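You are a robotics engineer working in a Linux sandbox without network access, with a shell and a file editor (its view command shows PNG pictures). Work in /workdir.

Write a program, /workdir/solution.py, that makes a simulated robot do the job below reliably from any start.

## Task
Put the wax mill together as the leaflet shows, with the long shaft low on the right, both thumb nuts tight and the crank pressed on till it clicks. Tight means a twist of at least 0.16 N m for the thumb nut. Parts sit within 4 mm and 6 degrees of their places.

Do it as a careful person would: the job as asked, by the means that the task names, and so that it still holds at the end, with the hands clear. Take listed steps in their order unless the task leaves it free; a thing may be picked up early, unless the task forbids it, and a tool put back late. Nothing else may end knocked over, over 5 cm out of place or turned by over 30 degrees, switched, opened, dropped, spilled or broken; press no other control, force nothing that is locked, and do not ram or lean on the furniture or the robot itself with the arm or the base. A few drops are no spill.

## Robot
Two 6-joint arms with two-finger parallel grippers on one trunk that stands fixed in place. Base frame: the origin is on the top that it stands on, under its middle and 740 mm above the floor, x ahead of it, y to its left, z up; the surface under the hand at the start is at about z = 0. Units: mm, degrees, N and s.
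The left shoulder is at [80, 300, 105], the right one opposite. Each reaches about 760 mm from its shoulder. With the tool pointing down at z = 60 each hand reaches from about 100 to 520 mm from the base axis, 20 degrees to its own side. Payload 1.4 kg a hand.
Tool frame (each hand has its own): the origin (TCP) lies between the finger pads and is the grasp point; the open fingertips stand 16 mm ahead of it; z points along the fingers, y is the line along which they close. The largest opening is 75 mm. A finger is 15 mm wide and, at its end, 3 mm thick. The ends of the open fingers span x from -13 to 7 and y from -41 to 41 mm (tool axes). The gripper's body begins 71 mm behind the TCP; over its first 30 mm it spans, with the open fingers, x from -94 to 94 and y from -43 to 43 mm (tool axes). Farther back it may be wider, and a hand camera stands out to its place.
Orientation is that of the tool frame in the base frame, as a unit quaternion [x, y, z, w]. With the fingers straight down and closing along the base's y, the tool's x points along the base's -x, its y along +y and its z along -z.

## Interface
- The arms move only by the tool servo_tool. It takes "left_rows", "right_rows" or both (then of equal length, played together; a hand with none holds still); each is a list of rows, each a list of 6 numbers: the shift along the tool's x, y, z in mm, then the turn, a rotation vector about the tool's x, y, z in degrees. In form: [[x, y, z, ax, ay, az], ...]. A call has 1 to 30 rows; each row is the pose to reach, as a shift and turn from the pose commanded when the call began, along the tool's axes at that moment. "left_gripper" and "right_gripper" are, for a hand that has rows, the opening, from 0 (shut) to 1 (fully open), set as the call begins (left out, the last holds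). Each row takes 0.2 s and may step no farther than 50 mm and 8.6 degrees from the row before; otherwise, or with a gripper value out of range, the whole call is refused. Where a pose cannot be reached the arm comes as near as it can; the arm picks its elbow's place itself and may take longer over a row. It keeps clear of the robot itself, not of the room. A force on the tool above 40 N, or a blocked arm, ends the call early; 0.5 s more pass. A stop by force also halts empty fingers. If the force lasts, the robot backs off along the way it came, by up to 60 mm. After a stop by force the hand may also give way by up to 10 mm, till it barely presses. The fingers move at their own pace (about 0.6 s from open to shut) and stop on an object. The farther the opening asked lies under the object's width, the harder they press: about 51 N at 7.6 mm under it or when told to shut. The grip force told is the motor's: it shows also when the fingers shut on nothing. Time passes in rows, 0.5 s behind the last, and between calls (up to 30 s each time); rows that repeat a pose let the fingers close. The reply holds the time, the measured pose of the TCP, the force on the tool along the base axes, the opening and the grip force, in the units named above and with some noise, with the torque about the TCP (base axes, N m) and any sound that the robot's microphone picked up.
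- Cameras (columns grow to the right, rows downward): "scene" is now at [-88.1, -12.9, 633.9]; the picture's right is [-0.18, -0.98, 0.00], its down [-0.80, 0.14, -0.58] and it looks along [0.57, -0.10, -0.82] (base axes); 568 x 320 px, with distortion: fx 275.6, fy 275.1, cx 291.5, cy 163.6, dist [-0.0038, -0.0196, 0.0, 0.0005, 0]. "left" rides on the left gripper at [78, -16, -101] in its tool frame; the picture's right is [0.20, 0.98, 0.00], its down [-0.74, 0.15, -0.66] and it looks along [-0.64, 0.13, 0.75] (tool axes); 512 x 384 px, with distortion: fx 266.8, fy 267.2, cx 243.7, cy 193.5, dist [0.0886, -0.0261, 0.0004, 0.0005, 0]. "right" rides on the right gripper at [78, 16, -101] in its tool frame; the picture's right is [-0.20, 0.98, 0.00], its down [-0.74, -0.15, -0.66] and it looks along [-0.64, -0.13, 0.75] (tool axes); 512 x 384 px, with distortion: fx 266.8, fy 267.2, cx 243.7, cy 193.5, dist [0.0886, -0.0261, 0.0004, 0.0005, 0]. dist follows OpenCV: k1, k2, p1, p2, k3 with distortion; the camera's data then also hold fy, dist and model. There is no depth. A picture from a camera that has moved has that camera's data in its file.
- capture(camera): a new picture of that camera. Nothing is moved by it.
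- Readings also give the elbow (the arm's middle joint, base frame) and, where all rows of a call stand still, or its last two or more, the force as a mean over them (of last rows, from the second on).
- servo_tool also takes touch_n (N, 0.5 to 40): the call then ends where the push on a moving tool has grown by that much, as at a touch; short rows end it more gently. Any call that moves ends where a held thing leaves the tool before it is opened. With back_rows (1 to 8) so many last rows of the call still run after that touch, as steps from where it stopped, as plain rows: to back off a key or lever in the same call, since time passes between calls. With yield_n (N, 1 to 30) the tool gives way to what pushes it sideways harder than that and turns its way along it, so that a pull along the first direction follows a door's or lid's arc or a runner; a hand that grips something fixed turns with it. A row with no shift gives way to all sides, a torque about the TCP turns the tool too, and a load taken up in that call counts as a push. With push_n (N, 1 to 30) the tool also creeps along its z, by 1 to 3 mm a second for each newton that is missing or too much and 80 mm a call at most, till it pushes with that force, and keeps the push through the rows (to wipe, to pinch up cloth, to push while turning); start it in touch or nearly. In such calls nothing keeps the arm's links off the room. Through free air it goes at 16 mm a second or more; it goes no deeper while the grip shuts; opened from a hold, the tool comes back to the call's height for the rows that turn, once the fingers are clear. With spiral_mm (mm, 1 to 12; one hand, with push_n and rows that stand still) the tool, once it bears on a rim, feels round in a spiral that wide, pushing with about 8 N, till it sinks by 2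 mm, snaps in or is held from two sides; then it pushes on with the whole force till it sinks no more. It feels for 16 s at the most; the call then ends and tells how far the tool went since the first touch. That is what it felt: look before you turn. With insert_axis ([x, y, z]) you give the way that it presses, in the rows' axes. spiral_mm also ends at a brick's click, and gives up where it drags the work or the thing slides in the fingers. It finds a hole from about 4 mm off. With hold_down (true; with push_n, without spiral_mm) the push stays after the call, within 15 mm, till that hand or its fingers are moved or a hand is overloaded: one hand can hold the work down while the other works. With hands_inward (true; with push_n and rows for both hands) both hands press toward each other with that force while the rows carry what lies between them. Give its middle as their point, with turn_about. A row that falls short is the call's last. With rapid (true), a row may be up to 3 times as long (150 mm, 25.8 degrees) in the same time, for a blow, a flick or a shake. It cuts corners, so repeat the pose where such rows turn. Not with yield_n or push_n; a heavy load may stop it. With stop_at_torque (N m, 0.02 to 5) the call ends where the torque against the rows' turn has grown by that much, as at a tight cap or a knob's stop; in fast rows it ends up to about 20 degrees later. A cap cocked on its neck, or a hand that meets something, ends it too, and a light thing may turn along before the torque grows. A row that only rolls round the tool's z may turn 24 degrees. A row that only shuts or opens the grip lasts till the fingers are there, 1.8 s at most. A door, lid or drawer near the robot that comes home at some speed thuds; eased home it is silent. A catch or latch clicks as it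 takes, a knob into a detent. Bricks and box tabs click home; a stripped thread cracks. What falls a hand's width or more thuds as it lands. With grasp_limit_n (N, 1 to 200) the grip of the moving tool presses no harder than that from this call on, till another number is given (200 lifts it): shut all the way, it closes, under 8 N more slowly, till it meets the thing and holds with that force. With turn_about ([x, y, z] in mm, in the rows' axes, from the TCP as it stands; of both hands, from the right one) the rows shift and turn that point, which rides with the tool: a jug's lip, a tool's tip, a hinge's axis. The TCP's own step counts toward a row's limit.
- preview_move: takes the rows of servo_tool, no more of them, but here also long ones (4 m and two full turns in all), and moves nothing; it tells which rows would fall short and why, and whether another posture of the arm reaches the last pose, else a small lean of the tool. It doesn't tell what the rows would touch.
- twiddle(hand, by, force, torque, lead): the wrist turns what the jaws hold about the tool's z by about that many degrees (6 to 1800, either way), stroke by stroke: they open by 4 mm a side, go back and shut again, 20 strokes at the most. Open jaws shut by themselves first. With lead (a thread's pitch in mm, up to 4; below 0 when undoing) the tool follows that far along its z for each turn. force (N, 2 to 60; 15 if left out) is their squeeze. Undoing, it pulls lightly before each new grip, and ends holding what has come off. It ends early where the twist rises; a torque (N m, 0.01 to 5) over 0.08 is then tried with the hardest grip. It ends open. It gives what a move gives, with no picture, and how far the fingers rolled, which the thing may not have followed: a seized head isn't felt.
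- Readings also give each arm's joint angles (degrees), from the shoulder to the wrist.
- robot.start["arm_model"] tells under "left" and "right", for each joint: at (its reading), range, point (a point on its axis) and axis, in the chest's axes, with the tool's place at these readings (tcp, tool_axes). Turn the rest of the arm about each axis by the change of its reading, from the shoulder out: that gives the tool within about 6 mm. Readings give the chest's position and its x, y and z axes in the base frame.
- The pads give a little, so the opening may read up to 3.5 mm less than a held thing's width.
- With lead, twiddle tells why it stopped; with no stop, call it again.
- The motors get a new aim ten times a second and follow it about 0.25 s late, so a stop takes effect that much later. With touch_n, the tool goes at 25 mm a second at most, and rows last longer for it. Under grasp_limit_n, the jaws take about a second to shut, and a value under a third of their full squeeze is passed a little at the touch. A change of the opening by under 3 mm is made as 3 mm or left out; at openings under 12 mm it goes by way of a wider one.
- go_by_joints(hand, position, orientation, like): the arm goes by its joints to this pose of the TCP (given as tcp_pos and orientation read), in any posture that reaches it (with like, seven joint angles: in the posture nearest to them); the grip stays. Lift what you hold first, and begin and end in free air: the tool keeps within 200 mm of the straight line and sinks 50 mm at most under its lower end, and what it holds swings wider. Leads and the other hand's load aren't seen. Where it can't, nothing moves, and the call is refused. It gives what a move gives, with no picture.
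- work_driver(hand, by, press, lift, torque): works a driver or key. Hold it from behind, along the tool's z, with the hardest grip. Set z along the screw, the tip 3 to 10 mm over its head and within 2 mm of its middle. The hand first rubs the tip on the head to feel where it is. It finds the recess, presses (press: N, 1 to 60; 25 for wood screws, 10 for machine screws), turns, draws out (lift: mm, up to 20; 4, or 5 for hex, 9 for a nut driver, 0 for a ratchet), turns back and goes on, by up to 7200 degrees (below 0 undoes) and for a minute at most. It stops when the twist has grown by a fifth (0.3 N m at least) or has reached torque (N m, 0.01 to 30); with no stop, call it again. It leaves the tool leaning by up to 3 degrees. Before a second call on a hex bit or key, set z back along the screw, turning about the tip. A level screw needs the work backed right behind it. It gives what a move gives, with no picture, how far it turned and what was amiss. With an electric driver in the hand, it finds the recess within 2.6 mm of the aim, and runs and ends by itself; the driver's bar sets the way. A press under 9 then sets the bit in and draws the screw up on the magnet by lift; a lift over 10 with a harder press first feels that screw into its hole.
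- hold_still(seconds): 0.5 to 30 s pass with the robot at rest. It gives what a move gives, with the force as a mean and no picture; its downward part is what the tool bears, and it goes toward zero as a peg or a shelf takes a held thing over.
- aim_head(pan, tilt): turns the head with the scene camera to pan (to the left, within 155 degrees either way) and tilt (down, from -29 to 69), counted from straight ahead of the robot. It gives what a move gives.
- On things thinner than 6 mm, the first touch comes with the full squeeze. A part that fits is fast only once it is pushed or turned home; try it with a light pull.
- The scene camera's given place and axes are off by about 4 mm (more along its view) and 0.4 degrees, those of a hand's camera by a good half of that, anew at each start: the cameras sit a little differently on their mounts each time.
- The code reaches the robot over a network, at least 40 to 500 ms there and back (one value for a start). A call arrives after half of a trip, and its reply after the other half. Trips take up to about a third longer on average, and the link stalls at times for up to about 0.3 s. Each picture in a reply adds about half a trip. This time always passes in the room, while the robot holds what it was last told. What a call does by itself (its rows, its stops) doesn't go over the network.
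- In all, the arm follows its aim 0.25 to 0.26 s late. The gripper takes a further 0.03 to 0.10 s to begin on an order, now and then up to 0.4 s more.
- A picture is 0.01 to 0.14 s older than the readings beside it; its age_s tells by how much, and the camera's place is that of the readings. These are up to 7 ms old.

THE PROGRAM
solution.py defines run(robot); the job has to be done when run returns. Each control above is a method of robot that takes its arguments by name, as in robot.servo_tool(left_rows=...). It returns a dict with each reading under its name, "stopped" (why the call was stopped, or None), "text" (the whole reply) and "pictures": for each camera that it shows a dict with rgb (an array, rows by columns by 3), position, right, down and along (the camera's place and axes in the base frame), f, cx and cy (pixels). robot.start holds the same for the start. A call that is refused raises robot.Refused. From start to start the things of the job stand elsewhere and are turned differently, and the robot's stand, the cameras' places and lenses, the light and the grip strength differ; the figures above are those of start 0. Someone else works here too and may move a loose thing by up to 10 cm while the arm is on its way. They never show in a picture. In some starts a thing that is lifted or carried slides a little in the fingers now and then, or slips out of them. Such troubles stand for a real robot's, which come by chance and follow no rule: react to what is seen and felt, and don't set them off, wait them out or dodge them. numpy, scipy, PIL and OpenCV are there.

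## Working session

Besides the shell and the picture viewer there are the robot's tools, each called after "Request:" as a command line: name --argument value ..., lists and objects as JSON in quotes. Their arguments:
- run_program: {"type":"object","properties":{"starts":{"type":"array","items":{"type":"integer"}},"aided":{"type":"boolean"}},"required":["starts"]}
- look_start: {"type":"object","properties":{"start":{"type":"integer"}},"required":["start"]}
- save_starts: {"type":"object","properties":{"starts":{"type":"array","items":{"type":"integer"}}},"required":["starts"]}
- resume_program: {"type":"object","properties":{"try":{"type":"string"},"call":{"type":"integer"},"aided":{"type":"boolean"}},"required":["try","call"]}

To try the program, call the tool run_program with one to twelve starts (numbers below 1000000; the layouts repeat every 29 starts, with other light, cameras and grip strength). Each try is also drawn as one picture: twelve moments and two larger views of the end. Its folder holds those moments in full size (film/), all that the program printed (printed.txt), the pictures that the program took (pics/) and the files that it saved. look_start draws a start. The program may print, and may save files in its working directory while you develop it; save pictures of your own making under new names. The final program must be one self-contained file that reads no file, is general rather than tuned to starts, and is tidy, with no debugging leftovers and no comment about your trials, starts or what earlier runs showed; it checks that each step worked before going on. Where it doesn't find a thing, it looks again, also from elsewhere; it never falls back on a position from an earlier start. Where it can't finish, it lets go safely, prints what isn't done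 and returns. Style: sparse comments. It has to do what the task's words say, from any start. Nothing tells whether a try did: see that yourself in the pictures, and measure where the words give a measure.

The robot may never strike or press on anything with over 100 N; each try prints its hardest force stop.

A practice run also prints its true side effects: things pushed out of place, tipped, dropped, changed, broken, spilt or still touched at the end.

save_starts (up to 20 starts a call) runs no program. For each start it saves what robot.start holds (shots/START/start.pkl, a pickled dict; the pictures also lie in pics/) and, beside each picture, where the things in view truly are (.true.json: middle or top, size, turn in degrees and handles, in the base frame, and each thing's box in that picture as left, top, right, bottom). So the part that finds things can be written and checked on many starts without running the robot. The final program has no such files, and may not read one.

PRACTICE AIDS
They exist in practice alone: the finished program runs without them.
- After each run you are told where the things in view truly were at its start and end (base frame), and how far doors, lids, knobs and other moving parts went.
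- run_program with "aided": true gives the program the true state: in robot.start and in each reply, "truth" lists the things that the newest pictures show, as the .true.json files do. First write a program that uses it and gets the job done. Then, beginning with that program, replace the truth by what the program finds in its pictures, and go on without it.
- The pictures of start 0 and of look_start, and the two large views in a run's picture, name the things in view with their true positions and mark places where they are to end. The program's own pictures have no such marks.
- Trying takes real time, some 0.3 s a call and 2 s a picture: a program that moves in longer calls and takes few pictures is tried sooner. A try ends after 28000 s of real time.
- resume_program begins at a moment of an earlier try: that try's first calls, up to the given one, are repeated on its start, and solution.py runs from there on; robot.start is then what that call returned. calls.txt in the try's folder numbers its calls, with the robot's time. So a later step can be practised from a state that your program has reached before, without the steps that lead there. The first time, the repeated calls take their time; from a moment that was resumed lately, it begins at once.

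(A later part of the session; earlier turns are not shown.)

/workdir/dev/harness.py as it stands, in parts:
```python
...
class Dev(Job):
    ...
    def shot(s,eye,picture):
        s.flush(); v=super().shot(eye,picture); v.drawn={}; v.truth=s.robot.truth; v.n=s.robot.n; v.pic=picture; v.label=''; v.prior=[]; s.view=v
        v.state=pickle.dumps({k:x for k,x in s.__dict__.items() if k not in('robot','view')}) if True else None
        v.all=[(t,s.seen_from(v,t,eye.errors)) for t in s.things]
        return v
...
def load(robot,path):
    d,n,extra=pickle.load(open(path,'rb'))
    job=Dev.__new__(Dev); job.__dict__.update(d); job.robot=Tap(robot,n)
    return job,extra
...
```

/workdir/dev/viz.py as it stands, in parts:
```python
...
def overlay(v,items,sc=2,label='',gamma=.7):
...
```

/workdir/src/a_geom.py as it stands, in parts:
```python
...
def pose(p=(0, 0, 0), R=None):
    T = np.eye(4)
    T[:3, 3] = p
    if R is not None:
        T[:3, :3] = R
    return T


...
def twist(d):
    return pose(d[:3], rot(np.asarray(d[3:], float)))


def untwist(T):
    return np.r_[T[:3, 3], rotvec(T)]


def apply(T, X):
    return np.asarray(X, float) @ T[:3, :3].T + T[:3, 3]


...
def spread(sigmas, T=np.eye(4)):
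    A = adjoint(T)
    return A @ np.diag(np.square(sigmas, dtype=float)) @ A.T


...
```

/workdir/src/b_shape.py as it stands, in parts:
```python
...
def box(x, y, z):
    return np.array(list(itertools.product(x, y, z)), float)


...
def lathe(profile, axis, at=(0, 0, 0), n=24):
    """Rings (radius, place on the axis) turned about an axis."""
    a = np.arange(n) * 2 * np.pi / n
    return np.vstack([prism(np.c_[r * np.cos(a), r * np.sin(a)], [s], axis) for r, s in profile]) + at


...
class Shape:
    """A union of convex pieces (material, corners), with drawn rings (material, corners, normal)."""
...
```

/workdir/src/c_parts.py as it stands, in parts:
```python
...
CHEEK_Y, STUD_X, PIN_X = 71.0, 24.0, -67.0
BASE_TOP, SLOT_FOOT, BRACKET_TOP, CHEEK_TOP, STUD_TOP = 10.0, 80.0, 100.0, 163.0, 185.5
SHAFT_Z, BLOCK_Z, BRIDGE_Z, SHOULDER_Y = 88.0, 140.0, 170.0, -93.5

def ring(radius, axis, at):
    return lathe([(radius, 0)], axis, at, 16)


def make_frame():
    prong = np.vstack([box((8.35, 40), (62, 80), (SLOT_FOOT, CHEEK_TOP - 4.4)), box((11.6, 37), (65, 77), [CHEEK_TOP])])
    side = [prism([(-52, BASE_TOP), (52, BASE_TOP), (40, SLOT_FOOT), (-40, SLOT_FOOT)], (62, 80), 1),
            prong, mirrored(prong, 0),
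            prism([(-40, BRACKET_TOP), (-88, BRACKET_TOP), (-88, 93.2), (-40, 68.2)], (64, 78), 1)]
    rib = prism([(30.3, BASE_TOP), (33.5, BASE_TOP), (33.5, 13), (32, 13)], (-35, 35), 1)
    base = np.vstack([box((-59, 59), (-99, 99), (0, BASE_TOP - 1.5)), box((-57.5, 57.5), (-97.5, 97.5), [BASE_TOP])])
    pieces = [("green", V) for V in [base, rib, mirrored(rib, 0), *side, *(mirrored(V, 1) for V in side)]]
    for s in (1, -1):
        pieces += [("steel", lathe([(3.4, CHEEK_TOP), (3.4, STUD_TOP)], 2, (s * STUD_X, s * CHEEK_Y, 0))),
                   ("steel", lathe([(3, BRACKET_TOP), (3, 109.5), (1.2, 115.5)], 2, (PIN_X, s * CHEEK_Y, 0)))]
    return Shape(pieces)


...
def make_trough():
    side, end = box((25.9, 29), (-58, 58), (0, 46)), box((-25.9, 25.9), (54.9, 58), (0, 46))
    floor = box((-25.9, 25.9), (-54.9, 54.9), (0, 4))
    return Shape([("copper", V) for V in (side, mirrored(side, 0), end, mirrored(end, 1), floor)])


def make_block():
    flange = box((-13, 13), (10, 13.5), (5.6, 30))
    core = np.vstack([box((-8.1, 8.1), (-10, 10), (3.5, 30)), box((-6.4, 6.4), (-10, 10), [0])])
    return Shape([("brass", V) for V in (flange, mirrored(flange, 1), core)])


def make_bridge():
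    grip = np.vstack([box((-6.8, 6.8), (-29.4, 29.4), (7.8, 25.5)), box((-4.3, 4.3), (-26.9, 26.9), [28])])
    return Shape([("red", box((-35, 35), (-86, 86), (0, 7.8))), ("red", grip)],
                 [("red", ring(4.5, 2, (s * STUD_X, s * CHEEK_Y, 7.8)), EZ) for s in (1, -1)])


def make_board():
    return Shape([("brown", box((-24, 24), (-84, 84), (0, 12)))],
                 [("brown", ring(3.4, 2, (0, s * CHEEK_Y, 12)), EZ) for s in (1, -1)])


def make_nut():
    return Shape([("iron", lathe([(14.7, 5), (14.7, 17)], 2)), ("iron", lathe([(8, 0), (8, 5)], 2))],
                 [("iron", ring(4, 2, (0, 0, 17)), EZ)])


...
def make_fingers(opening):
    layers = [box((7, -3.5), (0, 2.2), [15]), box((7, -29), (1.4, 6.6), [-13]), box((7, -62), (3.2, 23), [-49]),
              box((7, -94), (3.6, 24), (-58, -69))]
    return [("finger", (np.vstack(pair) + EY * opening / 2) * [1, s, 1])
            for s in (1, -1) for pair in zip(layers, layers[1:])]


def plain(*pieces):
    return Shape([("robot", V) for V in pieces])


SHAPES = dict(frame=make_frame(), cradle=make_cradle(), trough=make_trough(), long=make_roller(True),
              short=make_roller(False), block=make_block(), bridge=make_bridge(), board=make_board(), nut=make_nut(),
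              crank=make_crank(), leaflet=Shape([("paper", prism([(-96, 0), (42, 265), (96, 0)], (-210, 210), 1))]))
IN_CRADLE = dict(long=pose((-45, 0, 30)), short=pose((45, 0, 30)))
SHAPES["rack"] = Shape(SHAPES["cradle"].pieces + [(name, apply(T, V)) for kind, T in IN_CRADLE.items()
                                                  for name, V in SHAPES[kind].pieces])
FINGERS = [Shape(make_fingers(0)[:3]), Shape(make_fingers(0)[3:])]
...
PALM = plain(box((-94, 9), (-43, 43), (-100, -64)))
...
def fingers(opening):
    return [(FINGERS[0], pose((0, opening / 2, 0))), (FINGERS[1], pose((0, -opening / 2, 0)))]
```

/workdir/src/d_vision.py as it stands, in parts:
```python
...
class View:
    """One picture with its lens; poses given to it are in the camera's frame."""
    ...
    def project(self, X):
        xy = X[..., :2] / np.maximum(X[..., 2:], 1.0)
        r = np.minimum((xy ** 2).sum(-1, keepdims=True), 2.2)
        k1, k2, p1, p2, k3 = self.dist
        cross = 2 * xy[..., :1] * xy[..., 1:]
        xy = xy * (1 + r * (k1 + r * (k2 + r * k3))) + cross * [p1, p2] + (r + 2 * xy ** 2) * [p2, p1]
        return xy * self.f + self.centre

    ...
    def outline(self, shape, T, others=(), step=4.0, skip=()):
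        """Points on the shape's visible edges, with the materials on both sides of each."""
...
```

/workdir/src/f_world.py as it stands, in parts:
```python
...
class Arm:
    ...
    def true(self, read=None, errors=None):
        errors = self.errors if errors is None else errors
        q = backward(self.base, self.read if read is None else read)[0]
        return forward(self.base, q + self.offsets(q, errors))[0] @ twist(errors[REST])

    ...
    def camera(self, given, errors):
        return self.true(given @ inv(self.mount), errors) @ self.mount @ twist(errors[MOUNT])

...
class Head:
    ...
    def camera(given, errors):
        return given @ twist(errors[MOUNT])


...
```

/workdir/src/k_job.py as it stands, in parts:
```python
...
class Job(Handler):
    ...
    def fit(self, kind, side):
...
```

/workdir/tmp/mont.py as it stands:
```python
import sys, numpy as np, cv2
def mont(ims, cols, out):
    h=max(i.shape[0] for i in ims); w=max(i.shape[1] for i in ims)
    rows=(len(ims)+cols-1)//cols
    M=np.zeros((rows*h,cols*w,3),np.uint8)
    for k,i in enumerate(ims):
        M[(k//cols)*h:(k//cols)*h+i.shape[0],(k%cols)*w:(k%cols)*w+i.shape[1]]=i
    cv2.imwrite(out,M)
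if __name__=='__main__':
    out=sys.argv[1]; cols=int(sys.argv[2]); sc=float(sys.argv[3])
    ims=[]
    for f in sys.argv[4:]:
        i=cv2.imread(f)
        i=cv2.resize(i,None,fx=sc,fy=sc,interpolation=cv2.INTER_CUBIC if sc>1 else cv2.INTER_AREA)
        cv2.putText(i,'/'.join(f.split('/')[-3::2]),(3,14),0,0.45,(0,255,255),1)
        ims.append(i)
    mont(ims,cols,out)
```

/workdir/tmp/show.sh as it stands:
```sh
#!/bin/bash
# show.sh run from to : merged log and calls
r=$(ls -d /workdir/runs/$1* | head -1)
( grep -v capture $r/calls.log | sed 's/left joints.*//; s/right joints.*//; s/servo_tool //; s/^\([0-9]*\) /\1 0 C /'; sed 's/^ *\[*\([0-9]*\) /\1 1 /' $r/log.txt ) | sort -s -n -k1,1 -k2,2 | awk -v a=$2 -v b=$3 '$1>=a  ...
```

View /workdir/tmp/a.png

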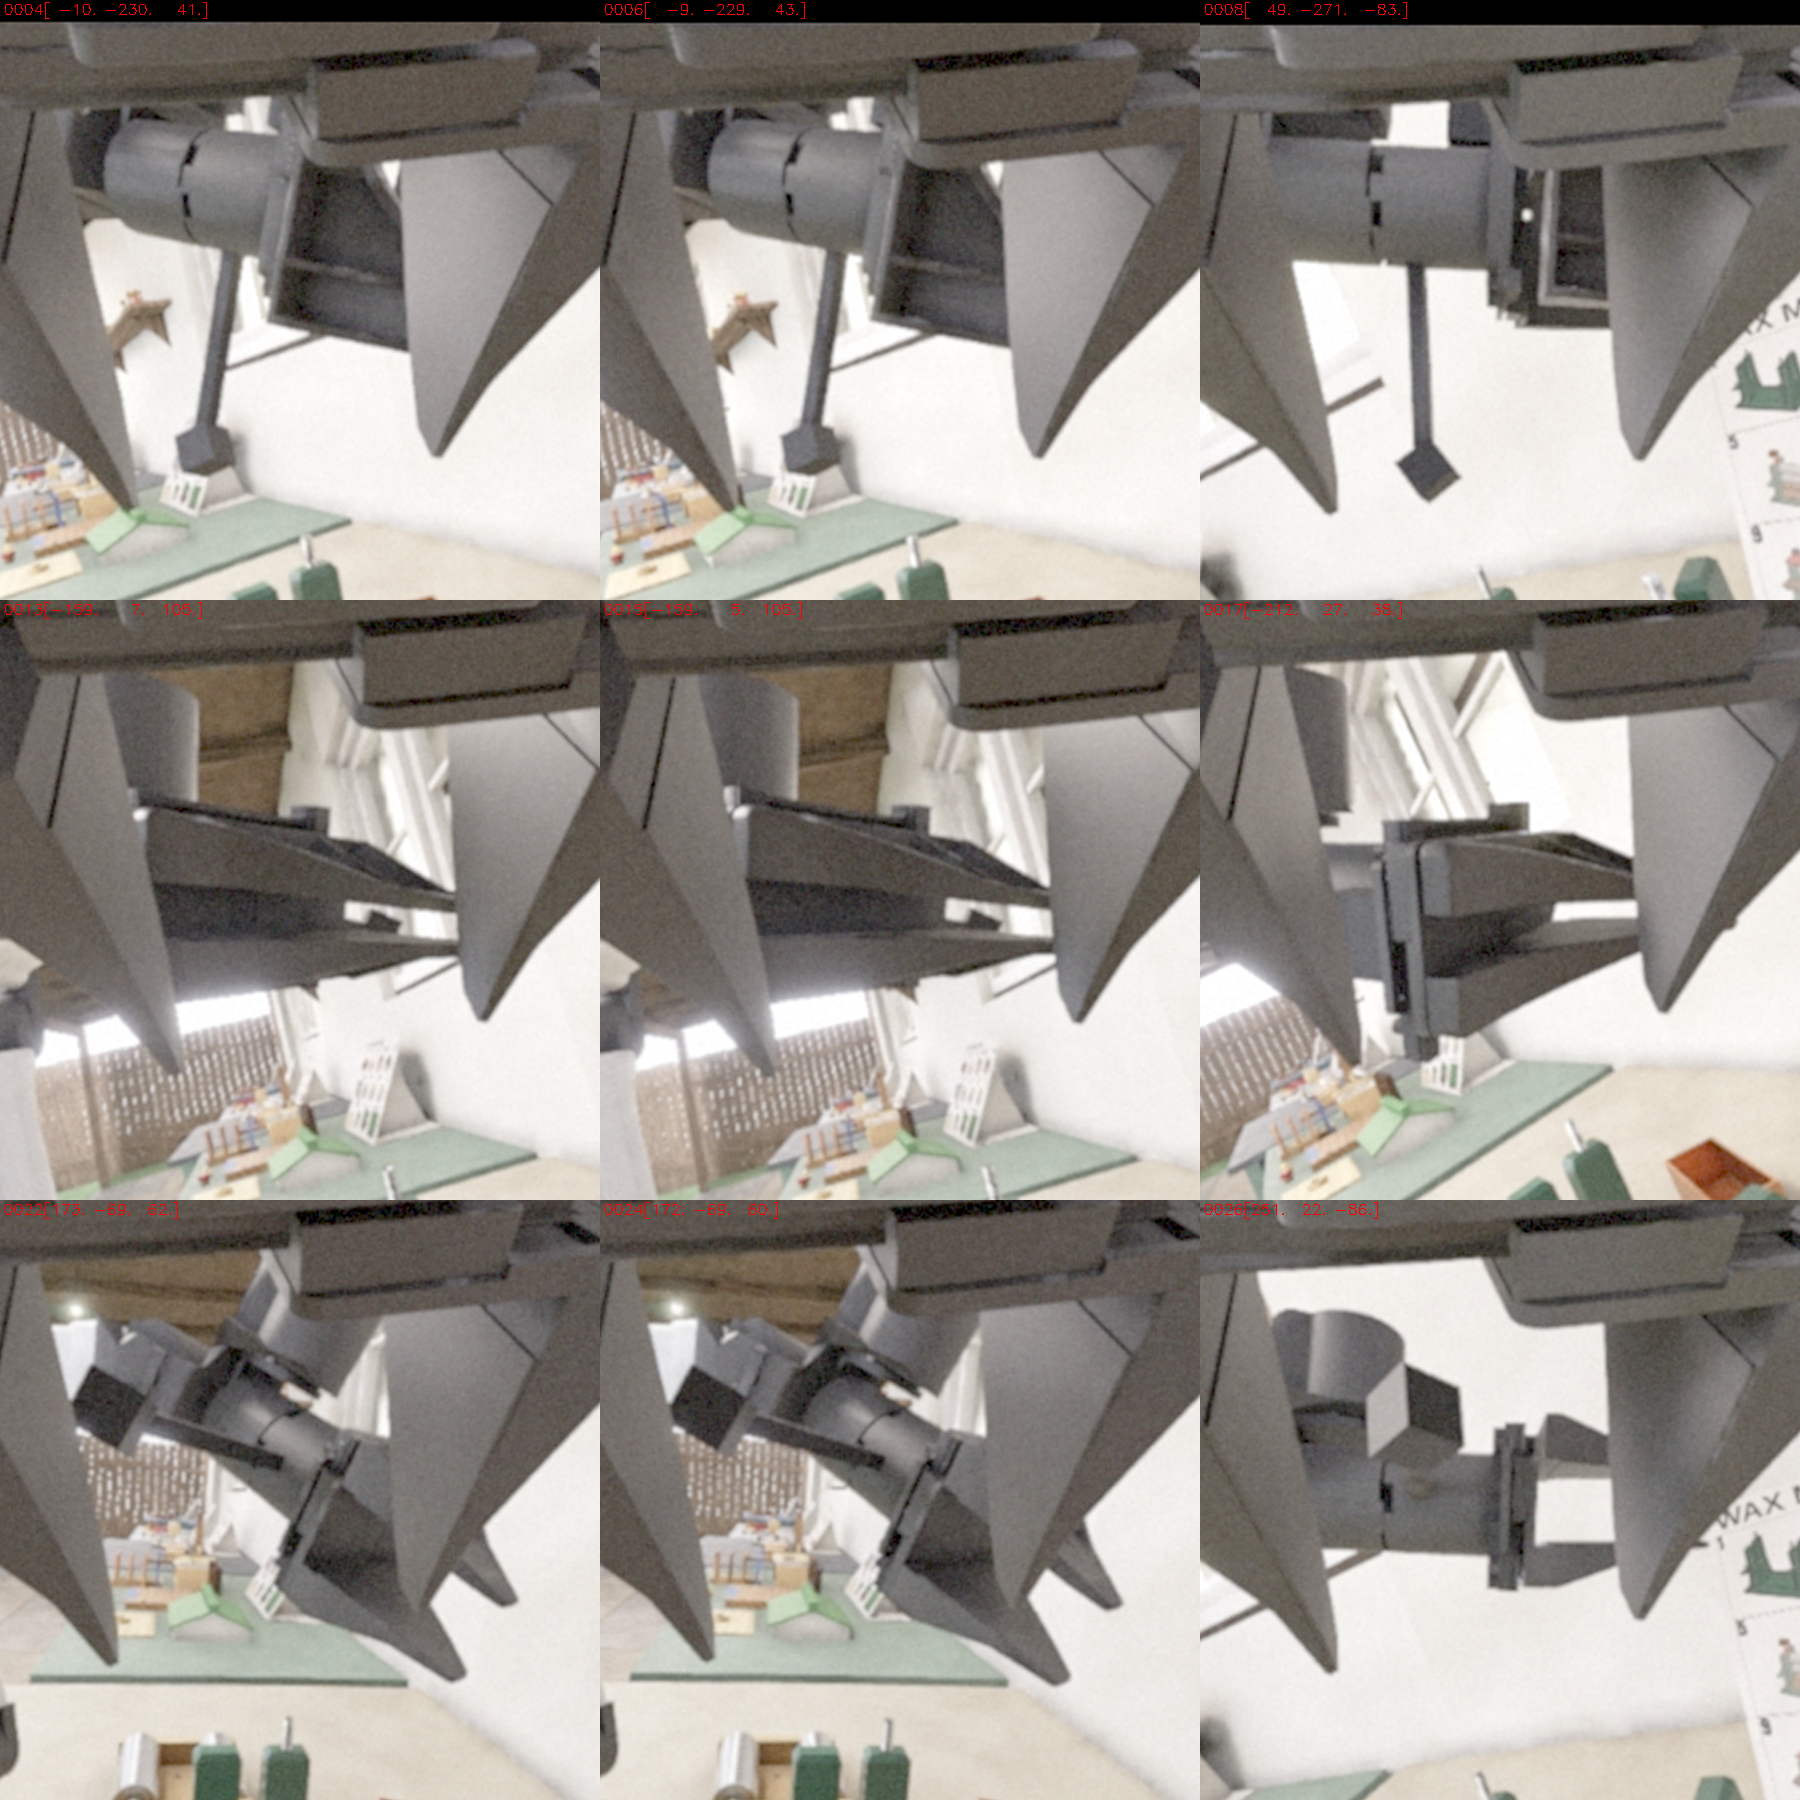

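```bash
cd /workdir; cat > tmp/hm.py <<'E'
from harness import *
from mont import mont
ims=[]
def model(W,op):
    M=W.arms[0].mount
    cube=apply(M,box((-12.5,12.5),(-12.5,12.5),(-28,-3)))
    c=cube.mean(0); print(c,cube.min(0),cube.max(0))
    return Shape([('robot',V) for V in [cube,box((-20,c[0]),(c[1]-4,c[1]+4),(c[2]-4,c[2]+4)),lathe([(28.5,-84),(28.5,-165)],2,(-44,0,0),24),box((-82,-6),(-43,43),(-84,-71))]]+make_fingers(op))
for f in sorted(glob.glob('/workdir/runs/014*/ov/*.pkl')):
    if int(f[-8:-4]) not in (4,8,13,17,22,26): continue
    d=pickle.load(open(f,'rb'))
    W=Job.__new__(Job); W.__dict__.update(pickle.loads(d['state']))
    eye=W.arms[1]; o=W.arms[0]; v=W.shot(eye,d['pic'])
    T=inv(eye.camera(v.pose,eye.errors))@o.true(); S=model(W,o.opening)
    C=inv(eye.mount); oc=[(s,C@X) for s,X in fingers(75)+[(PALM,np.eye(4))]]
    for sg in((10,10,10,3,3,3),(2,2,2,1,1,1)):
        dd,_,sh,ln=v.fit(S,T,spread(sg,pose((0,0,-90))),oc); T=T@twist(dd)
    c=v.project(apply(T,(10,0,-85))); h=110; sc=3
    M=np.float32([[-sc,0,sc*(c[0]+h)],[0,-sc,sc*(c[1]+h)]])
    im=cv2.warpAffine((255*(v.rgb[:,:,::-1]/255)**.5).astype(np.uint8),M,(660,660),flags=cv2.INTER_CUBIC)
    e=v.outline(S,T,oc,1.5)
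    for u in e['uv']: cv2.circle(im,tuple(np.int32(np.round(M@[*u,1]))),1,(255,0,255),-1)
    cv2.putText(im,f[-8:-4]+str(inv(T)[:3,3].round())+' %.2f'%sh,(3,14),0,0.5,(0,0,255),1)
    ims.append(im)
mont(ims,3,'/workdir/tmp/a.png')
E
./py tmp/hm.py | tail -1
```

```text
[  87.9  -18.2 -111.6] [  68.1  -34.1 -129.3] [107.7  -2.4 -94. ]
```

View /workdir/tmp/a.png

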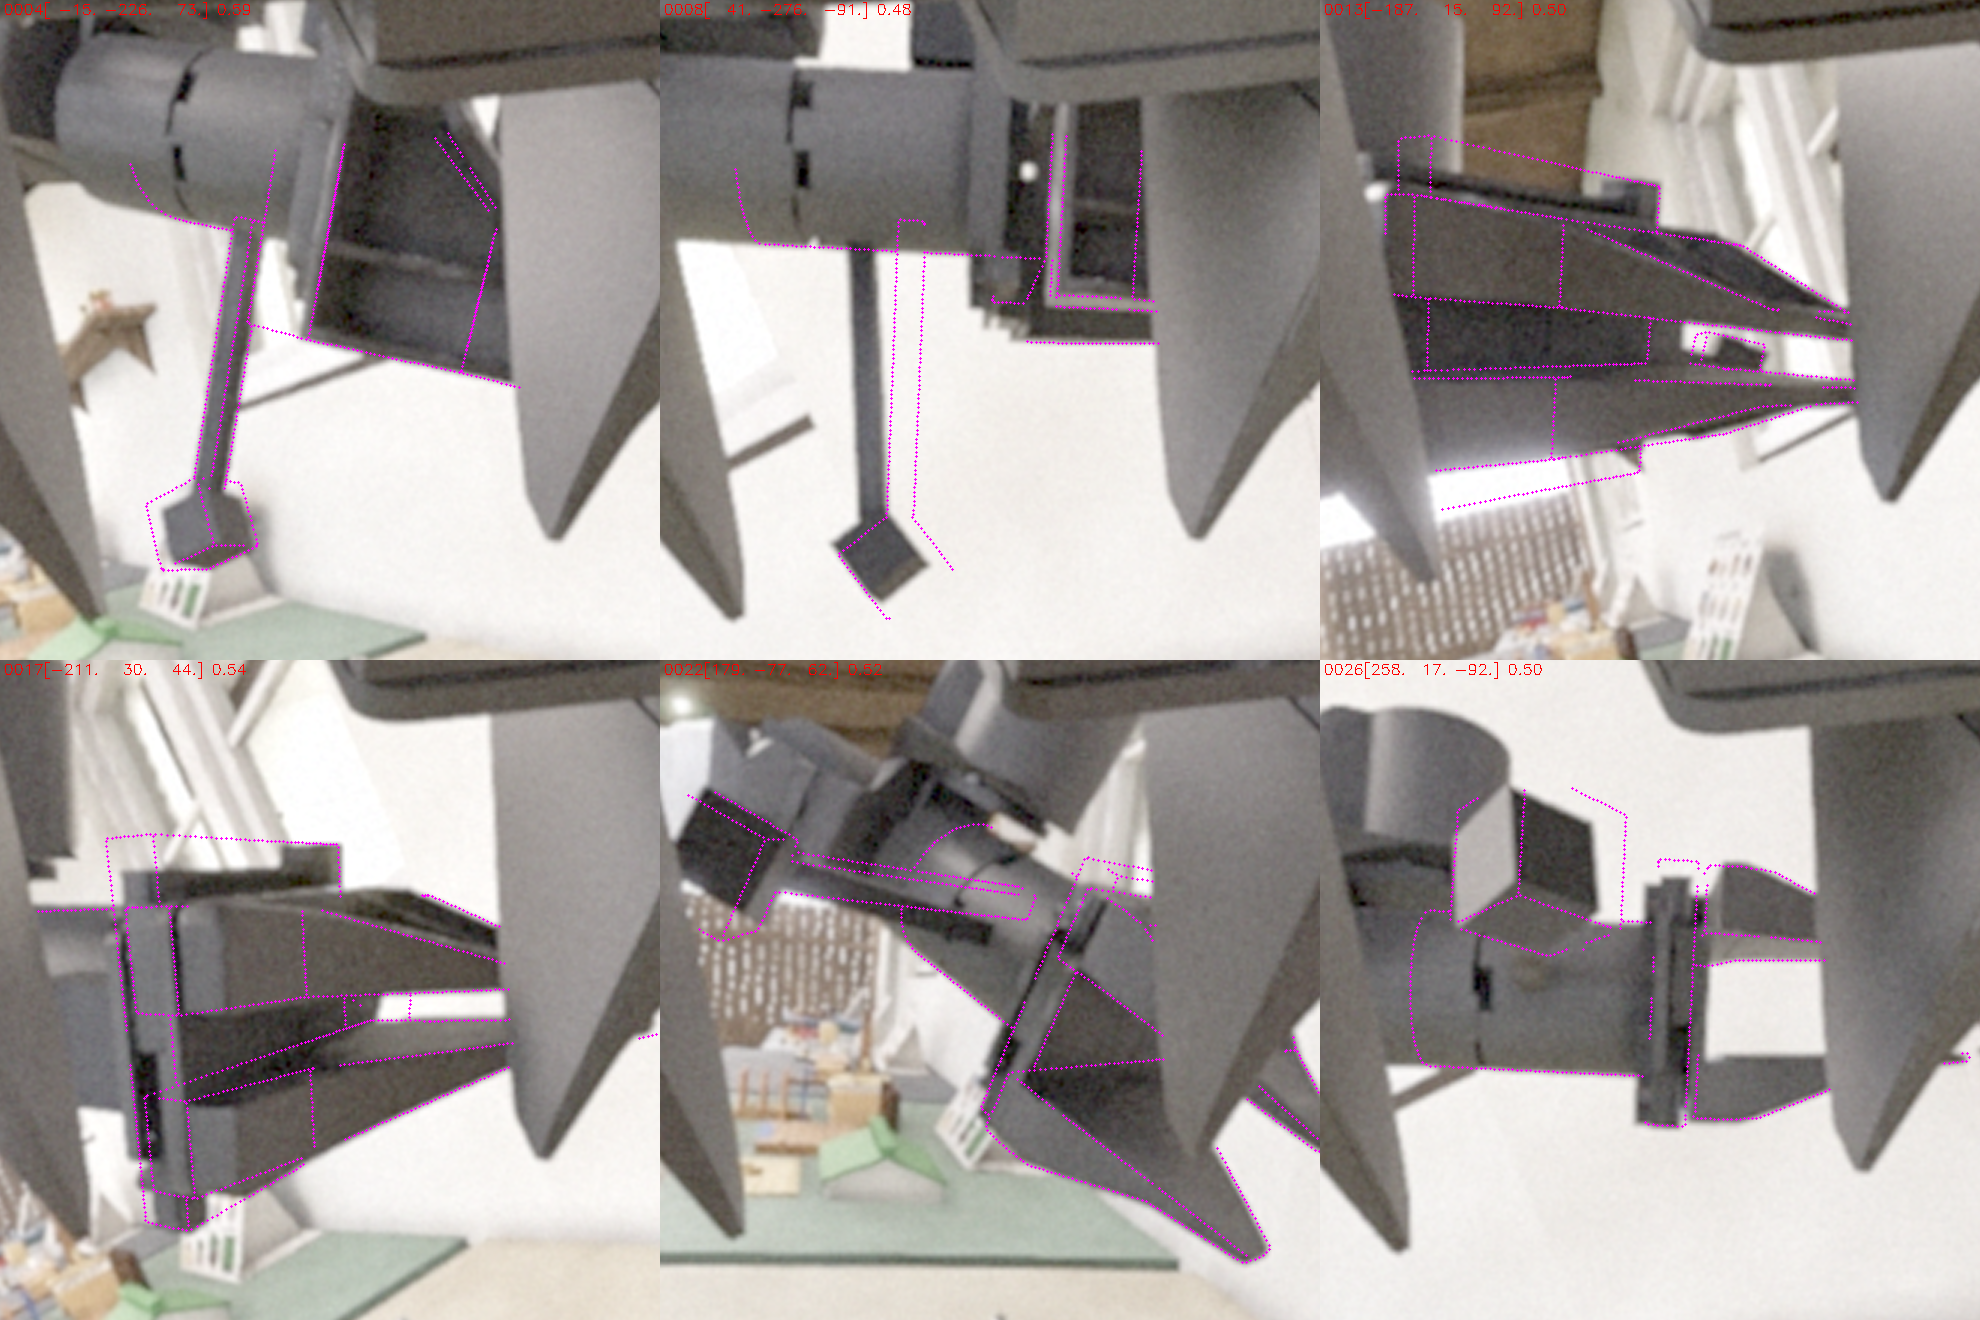

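```bash
cd /workdir; for s in 10 18; do n=$(tail -1 runs/012_start$s/calls.txt | cut -d' ' -f1); tmp/show.sh 012_start$s $((n-13)) $n "frame sh"; tail -2 runs/012_start$s/calls.log | cut -c1-400; echo; done; ./py - <<'E'
from harness import *
M=[]
for f in sorted(glob.glob('shots/*/start.pkl')):
    s=pickle.load(open(f,'rb')); M.append([untwist(Arm(h,s).mount) for h in HANDS])
print(np.mean(M,0),np.std(M,0))
E
```

```text
123  C 200.3 left_rows=6 | [347.2, 49.0, 141.8] F[-1.6, 0.1, 2.7] M[-0.02, 0.14, 0.01] o43.5 g52
124  l short sh0.56 len213 d[-0.9 17.6 -1.6 -2. 0.5 0.7] sd[0.7 2. 0.9 0.4 2. 0.4]
124  200s] held short at [ 2.2 -18.7 130.7] miss [-1.4 0. -1.5] TRUE [ 0. -1. 134.] yaw 0.0 err [ 2.8 -18.3 -3.4]
125  C 201.9 left_rows=1 | [347.4, 49.0, 142.1] F[-3.3, 4.8, -6.2] M[-0.04, -0.07, 0.0] o43.3 g52
126  C 203.4 left_rows=1 left_gripper=0.6933333333333334 | [350.1, 46.0, 145.3] F[-2.1, 2.3, -0.7] M[-0.05, 0.02, -0.02] o52.6 g1
127  C 205.1 left_rows=5 | [353.6, 44.3, 222.3] F[-1.3, 3.4, -3.9] M[-0.06, -0.05, -0.02] o52.4 g0
128  l short sh0.79 len204 d[ 1.2 0.1 1.4 1.1 -0.1 -1. ] sd[0.1 1.4 0.5 0.9 1.2 0.2]
128  205s] check short True [ 0.8 -18.9 -0.5 -1. 0. -0.1] TRUE [ 0. 0. 134.] yaw 180.0 err [ 1.4 -19.5 -2.6]
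128  205s] miss short [ 0.8 -18.9 -0.5 -1. 0. -0.1]
128  205s] CHECKPOINT 3
128  205s] STEP ('block', 1)
128  205s] plan block right w 27 pad [ 0. 0. 24.] pitch 20 hop [ 235. -105.]
129  C 210.0 left_rows=16 | [279.9, 355.5, 328.0] F[0.2, 1.9, 2.7] M[0.01, 0.06, -0.04] o52.4 g0
130  C 213.5 right_rows=14 right_gripper=0.68 | [452.0, -37.8, 87.2] F[-3.5, -1.6, -1.4] M[0.0, 0.04, 0.0] o50.9 g0
131  r block sh0.87 len238 d[ 2.2 -1.7 -4. -0.2 0.1 0.1] sd[0.7 0.2 0.7 0.2 0.3 0.6]
132  C 216.2 right_rows=5 | [466.9, -18.6, 36.7] F[-4.2, -3.0, 0.1] M[-0.01, 0.03, 0.02] o50.9 g0
133  r block sh0.77 len404 d[ 1.9 -0.1 -2.1 0.2 -0.3 0.2] sd[0.5 0.2 0.4 0.2 0.2 0.6]
134  C 218.1 right_rows=1 | [465.5, -19.0, 32.4] F[-6.2, -3.7, -1.1] M[-0.06, -0.06, 0.04] o50.9 g0
135  C 219.4 right_rows=1 right_gripper=0.0 | [465.4, -18.0, 33.0] F[0.9, 0.5, 1.1] M[0.03, 0.0, 0.0] o26.4 g52
136  C 221.0 right_rows=3 | [465.1, -19.3, 62.3] F[2.4, 1.8, -0.1] M[0.03, -0.02, 0.0] o0.0 g40
136  221s] end
135 219.4 servo_tool right_rows=1 right_gripper=0.0 | [465.4, -18.0, 33.0] F[0.9, 0.5, 1.1] M[0.03, 0.0, 0.0] o26.4 g52 right joints allow a turn about the tool's z of: [140.0, -100.0] stops so far: 1, the hardest at 43 N
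136 221.0 servo_tool right_rows=3 | [465.1, -19.3, 62.3] F[2.4, 1.8, -0.1] M[0.03, -0.02, 0.0] o0.0 g40 right joints allow a turn about the tool's z of: [140.0, -100.0] stops so far: 1, the hardest at 43 N stopped in row 3 (right hand): the held thing left the tool; the commanded pose is now the measured one

145  C 206.6 right_rows=3 | [306.5, -419.1, 37.8] F[0.5, -0.3, 0.3] M[-0.01, 0.02, 0.05] o26.6 g50
146  C 207.6 right_rows=2 | [306.8, -419.3, 31.9] F[0.2, 0.1, -0.2] M[0.01, 0.02, -0.01] o26.6 g50
147  C 208.4 right_rows=1 | [307.2, -419.8, 31.9] F[-3.0, 1.7, -2.0] M[0.0, -0.04, -0.02] o26.6 g50
148  C 209.4 right_rows=1 right_gripper=0.4666666666666667 | [308.3, -419.9, 32.1] F[-2.0, 0.4, -0.1] M[-0.02, -0.03, 0.0] o35.5 g0
149  C 210.8 right_rows=4 | [296.8, -414.6, 79.3] F[-0.8, 0.4, -2.0] M[-0.01, -0.07, -0.03] o35.5 g0
149  211s] plan block right w 27 pad [ 0. 0. 24.] pitch 40 final
150  C 213.5 right_rows=9 right_gripper=0.68 | [274.0, -400.1, 71.7] F[1.0, -1.1, 1.9] M[0.02, 0.08, 0.06] o50.6 g0
151  r block sh0.83 len240 d[ 1.4 0.4 -0.4 -0.1 0.1 -0.5] sd[0.9 0.3 0.5 0.3 0.4 0.9]
152  C 215.5 right_rows=4 | [304.5, -419.7, 32.4] F[-0.7, 0.9, 1.6] M[0.01, 0.03, -0.03] o50.6 g0
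153  r block sh0.83 len390 d[-1. 0.2 -0.1 -0.1 0. 0. ] sd[0.6 0.2 0.2 0.3 0.3 0.8]
154  C 217.0 right_rows=1 | [304.4, -418.2, 29.9] F[0.5, -0.3, 0.7] M[0.02, 0.03, -0.02] o50.6 g0
155  C 218.2 right_rows=1 right_gripper=0.0 | [304.9, -418.1, 29.2] F[-1.8, 0.5, 1.5] M[0.04, -0.02, 0.07] o26.6 g50
156  C 219.4 right_rows=3 | [302.7, -417.2, 58.2] F[0.7, 1.2, -3.8] M[0.02, 0.01, 0.0] o26.6 g50
157  r block sh0.81 len398 d[-0.6 -0.5 0.3 -0.6 0.3 0.2] sd[0.7 0.2 0.2 0.5 0.6 0.8]
157  219s] held block at [ -47.1 -469.4 29.3] miss [ -0.4 0.9 -31.1] TRUE [ -45. -467. 43.] yaw -121.0 err [ 4.4 -3. 0.8]
157  219s] plan block right w 27 pad [ 0.5 0.2 22.5] pitch 40 hop [ 445. -350.]
158  C 221.8 right_rows=7 | [386.5, -385.8, 66.8] F[1.5, 0.3, 1.5] M[0.0, 0.05, -0.01] o0.0 g34
158  222s] end
157 219.4 capture camera=right taken
158 221.8 servo_tool right_rows=7 | [386.5, -385.8, 66.8] F[1.5, 0.3, 1.5] M[0.0, 0.05, -0.01] o0.0 g34 right joints allow a turn about the tool's z of: [120.0, -120.0] stopped in row 4 (right hand): the held thing left the tool; the commanded pose is now the measured one

[[  78.2  -16.2 -100.1  -34.4  -28.    74.7]
 [  78.4   16.1 -100.7  -29.5  -36.3   96.8]] [[0.2 0.2 0.2 0.1 0.1 0. ]
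 [0.7 0.7 0.1 0.1 0.1 0.1]]
```

```bash
cd /workdir; cp -r src tmp/src_v1; cat tmp/t.py dev/layout.py; python3 - <<'E'
import re
p='/workdir/src/c_parts.py'; s=open(p).read()
s=s.replace("10.0, 80.0, 100.0, 163.0, 185.5","12.0, 82.0, 102.0, 165.0, 187.5")
s=s.replace("SHAFT_Z, BLOCK_Z, BRIDGE_Z, SHOULDER_Y = 88.0, 140.0, 170.0, -93.5","SHAFT_Z, BLOCK_Z, BRIDGE_Z, NUT_Z, SHOULDER_Y = 90.0, 142.0, 172.0, 180.0, -93.5")
s=s.replace("(SLOT_FOOT, CHEEK_TOP - 4.4)), box((11.6, 37)","(SLOT_FOOT, CHEEK_TOP - 4.5)), box((11.4, 37)")
s=s.replace("(-88, 93.2), (-40, 68.2)","(-88, 95), (-40, 70)")
s=s.replace("[(30.3, BASE_TOP), (33.5, BASE_TOP), (33.5, 13), (32, 13)], (-35, 35)","[(29.6, BASE_TOP), (36, BASE_TOP), (36, 19.5), (34, 19.5)], (-40, 40)")
s=s.replace("np.vstack([box((-59, 59), (-99, 99), (0, BASE_TOP - 1.5)), box((-57.5, 57.5), (-97.5, 97.5), [BASE_TOP])])","np.vstack([box((-59.3, 59.3), (-99.3, 99.3), (1.2, 10.3)), box((-57.8, 57.8), (-97.8, 97.8), (0, 11.8))])")
s=s.replace("[(3.4, CHEEK_TOP), (3.4, STUD_TOP)]","[(3.8, CHEEK_TOP), (3.8, STUD_TOP)]").replace("(3, 109.5), (1.2, 115.5)","(3, 113), (1.2, 117)")
s=s.replace("""box((25.9, 29), (-58, 58), (0, 46)), box((-25.9, 25.9), (54.9, 58), (0, 46))
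    floor = box((-25.9, 25.9), (-54.9, 54.9), (0, 4))""","""box((26, 28.8), (-57.7, 57.7), (0, 46)), box((-26, 26), (54.9, 57.7), (0, 46))
    floor = box((-26, 26), (-54.9, 54.9), (0, 4))""")
s=s.replace("""box((-13, 13), (10, 13.5), (5.6, 30))
    core = np.vstack([box((-8.1, 8.1), (-10, 10), (3.5, 30)), box((-6.4, 6.4), (-10, 10), [0])])""","""box((-12.75, 12.75), (9.65, 13.3), (6.1, 29.7))
    core = np.vstack([box((-8.1, 8.1), (-9.65, 9.65), (2.8, 29.7)), box((-5.7, 5.7), (-9.65, 9.65), [0])])""")
s=s.replace("box((-6.8, 6.8), (-29.4, 29.4), (7.8, 25.5)), box((-4.3, 4.3), (-26.9, 26.9), [28])","box((-6.5, 6.5), (-29, 29), (7.8, 25.5)), box((-4.3, 4.3), (-26.8, 26.8), [27.7])")
s=s.replace("box((-35, 35), (-86, 86), (0, 7.8))","box((-34.8, 34.8), (-85.8, 85.8), (0, 7.8))").replace("ring(4.5, 2","ring(4.7, 2")
s=s.replace("box((-24, 24), (-84, 84), (0, 12))","box((-23.85, 23.85), (-83.9, 83.9), (0, 11.7))").replace("(0, s * CHEEK_Y, 12)","(0, s * CHEEK_Y, 11.7)")
s=s.replace("[(14.7, 5), (14.7, 17)]","[(15, 5), (15, 17)]").replace("[(8, 0), (8, 5)]","[(8.6, 0), (8.6, 5)]").replace("ring(4, 2, (0, 0, 17))","ring(4.2, 2, (0, 0, 17))")
a=s.index("PALM = "); b=s.index("LINKS = ")
s=s[:a]+'''PALM = plain(box((-92, 7), (-41, 41), (-96, -68)))
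HAND = {hand: make_hand(side) for hand, side in zip(HANDS, (1, -1))}
'''+s[b:]
s=s.replace('''    return Shape([("robot", V) for V in pieces])

''','''    return Shape([("robot", V) for V in pieces])


def make_hand(side):
    camera = box((-11, 11), (-11, 11), (-11, 11)) @ (rot(-EZ * side * 11.5) @ rot(-EY * 41)).T + (92.5, -side * 19, -118)
    stalk = np.r_[box([-20], (-side * 2, -side * 14), (-131, -120)), box([86], (-side * 13, -side * 23), (-129, -118))]
    return plain(PALM.corners, lathe([(31, -96), (31, -195)], 2, (-44, 0, 0), 8), stalk, camera)

''')
open(p,'w').write(s)
E
./py - <<'E'
from harness import *
s=pickle.load(open('shots/0/start.pkl','rb'))
for h,side in zip(HANDS,(1,-1)):
    M=Arm(h,s).mount; print(apply(M,(0,0,-23)),M[:3,2]*100,rot(-EZ*side*11.5)@rot(-EY*41)@EZ*100)
E
```

```text
from layout import *
from h_plan import *
order=[('trough',1),('long',1),('short',1),('block',1),('block',-1),('bridge',1),('nut',1),('nut',-1),('board',1),('crank',1)]
for n in eval(sys.argv[1]):
    W=Planner(Still(n))
    for k,T in things_of(n): W.lay(Thing(k,T),T,1,1)
    for a in W.arms: a.read=forward(a.base,a.parked)[0]
    F=W.of_kind('frame')[0].T; print('start',n,F[:2,3])
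    for k,side in order:
        c=[t for t in W.of_kind(k) if not t.fitted]
        if not c:
            t=Thing(k,None); W.lay(t,W.approaches(k,side)[0].way[-1],1,1); t.fitted=True; continue
        t=max(c,key=lambda t:side*t.T[1,3]); s='  %-6s %4d %4d %4d: '%(k,*t.T[:2,3],yaw_of(t.T)); t0=time.time()
        for rep in range(3):
            try: p=W.plan(t,side)
            except Trouble as e: s+=' FAIL'; t.T=W.approaches(k,side)[0].way[-1]; break
            g=p.grasp.T; tool=p.approach.way@g; pad=apply(g,8*EZ)
            s+=' %s w%d pad(%d,%d) pitch%d room %d/%d put%s'%(p.arm.hand[0],p.grasp.width,*np.round(pad[:2]),round(np.degrees(np.arcsin(-g[2,0]))),backward(p.arm.base,p.picked@g)[1],backward(p.arm.base,tool)[1].min(),tool[-1][:3,2].round(1))
            t.T=p.approach.way[-1]
            if p.approach.frame: break
            s+=' via %d,%d |'%tuple(t.T[:2,3])
        t.fitted=True; print(s,'%.1fs'%(time.time()-t0))
from viz import *
import glob
def things_of(n):
    seen={}
    for f in sorted(glob.glob(f'/workdir/shots/{n}/pics/*.true.json')):
        for t in json.load(open(f))['things']: seen[(t['name'],tuple(t['centre']))]=t
    out=[truth_pose(t) for t in seen.values()]
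    s=[T for k,T in out if k=='short']; l=[T for k,T in out if k=='long']
    c=s[0][:2,3]-[45,0] if s else l[0][:2,3]+[45,0]
    return out+[('cradle',flat(*c)),('frame',flat(c[0]+35,c[1]-290))]
class Still:
    class Refused(Exception): pass
    def __init__(s,n): s.start=pickle.load(open(f'/workdir/shots/{n}/start.pkl','rb'))
[  93.4  -19.2 -117.6] [-64.4  13.3  75.3] [-64.3  13.1  75.5]
[  93.9   19.1 -117.9] [-64.4 -13.4  75.3] [-64.3 -13.1  75.5]
```

```bash
cd /workdir; grep -h "check long\|check short" runs/012*/log.txt | cut -c1-130; grep -h -B1 "check long\|check short" runs/012*/log.txt | grep sh0 | cut -c1-50; grep -h "gripper=0.0 " runs/012*/calls.log | grep " o[0-4]\.[0-9] " | sed 's/.* o/o/' | cut -c1-10 | tr '\n' ' '; cat > tmp/sr.py <<'E'
from harness import *
from mont import mont
cams=pickle.load(open('/workdir/tmp/cams.pkl','rb')); ims=[]
for nm in sys.argv[1:]:
    run,n=nm.split('/'); d=pickle.load(open('/workdir/runs/%s/ov/%s.pkl'%(run,n),'rb')); v=View(d['pic']); C=cams[nm]
    tr=d['truth']; tr=tr['things'] if isinstance(tr,dict) else tr
    it=[(SHAPES[k],C@T) for k,T in map(truth_pose,tr) if k in('long','short') and T[2,3]>60]
    print([(k,T[:3,3]) for k,T in map(truth_pose,tr) if k in('long','short')])
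    fr=[(SHAPES['frame'],T@pose((0,0,-2))) for k,T in d['items'] if k=='frame']
    ims.append(overlay(v,[(s,T,fr+[o for o in it if o[1] is not T]) for s,T in it],1.8,nm))
mont(ims,2,'/workdir/tmp/a.png')
E
./py tmp/sr.py 012_start11/0090 012_start11/0115 012_start11/0183 012_start11/0179
```

```text
[86 146s] check long True [-0.4  0.3  0.6  0.5 -0.   0.2] TRUE [  0. -15.  90.] yaw -180.0 err [ 0.   1.  -1.6]
[110 181s] check short True [ 0.3  0.7  1.  -0.1  0.   0.2] TRUE [  0.  -1. 134.] yaw -180.0 err [ 0.8  1.6 -1.1]
[104 169s] check long True [ 0.3 -0.   0.6  0.1 -0.   0. ] TRUE [  0. -15.  90.] yaw 180.0 err [ 0.7  0.3 -1.4]
[128 205s] check short True [  0.8 -18.9  -0.5  -1.    0.   -0.1] TRUE [  0.   0. 134.] yaw 180.0 err [  1.4 -19.5  -2.6]
[90 182s] check long True [-0.1 -0.2  0.   0.7  0.  -0.3] TRUE [  0. -14.  90.] yaw 180.0 err [ 0.4 -0.4 -2.2]
[115 225s] check short True [ 0.8  0.5 -0.5  0.2 -0.   0.5] TRUE [  0.   1. 134.] yaw -180.0 err [ 1.5 -0.5 -2.5]
[87 132s] check long True [ 0.9 -1.6  2.3 -0.2  0.   0.2] TRUE [  0. -14.  90.] yaw -180.0 err [ 1.3 -1.9  0.3]
[113 168s] check short True [ 0.8 -0.3 -0.1  0.3 -0.   0.7] TRUE [  0.  -1. 134.] yaw -180.0 err [ 1.   0.6 -2.1]
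[95 157s] check long True [-1.  -1.9  2.9 -0.8  0.  -0.5] TRUE [  0. -15.  90.] yaw 180.0 err [-1.  -1.1  1.1]
[122 196s] check short True [-2.3  0.5  5.4 -6.2  0.  -2.3] TRUE [  0.  -1. 134.] yaw 180.0 err [-2.2  1.4  3.4]
[74 144s] check long True [ 0.8  1.  -0.1 -0.7  0.  -0.5] TRUE [  0. -14.  90.] yaw -180.0 err [ 1.1  0.9 -1.9]
[100 189s] check short True [ 0.3  1.   0.8 -0.2  0.   0.2] TRUE [  0.   0. 134.] yaw -180.0 err [ 1.   1.3 -1.2]
    86 l long sh0.69 len381 d[-0.9  1.5  1.9 -0.2 
    110 l short sh0.73 len262 d[-0.   0.   0.1 -0.
    104 l long sh0.63 len345 d[-0.1  1.1  0.4 -0.6
    128 l short sh0.79 len204 d[ 1.2  0.1  1.4  1.
    90 r long sh0.61 len346 d[ 1.1 -1.9  0.1  0.5 
    115 l short sh0.67 len366 d[ 0.6 -0.8 -0.4  0.
    87 l long sh0.58 len145 d[ 1.3 -1.6  2.6 -1.5 
    113 l short sh0.44 len262 d[ 0.7 -0.5 -0.4  0.
    95 l long sh0.53 len349 d[-4.  -0.9 -0.2 -0.  
    122 l short sh0.61 len371 d[ 0.2 -2.4  6.3 -6.
    74 l long sh0.64 len403 d[-6.2  1.4 -4.8 -0.5 
    100 l short sh0.60 len302 d[ 0.5 -0.4 -0.2 -0.
of: [30.0, of: [100.0 of: [170.0 of: [210.0 of: [130.0 of: [210.0 of: [160.0 of: [140.0 of: [110.0 of: [150.0 [('long', array([312.2,  86. ,  90. ])), ('short', array([308., 390.,  30.]))]
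[('long', array([312.2,  86. ,  90. ])), ('short', array([298., 101., 134.]))]
[('long', array([312.2,  86. ,  90. ])), ('short', array([298., 101., 134.]))]
[('long', array([312.2,  86. ,  90. ])), ('short', array([298., 101., 134.]))]
```

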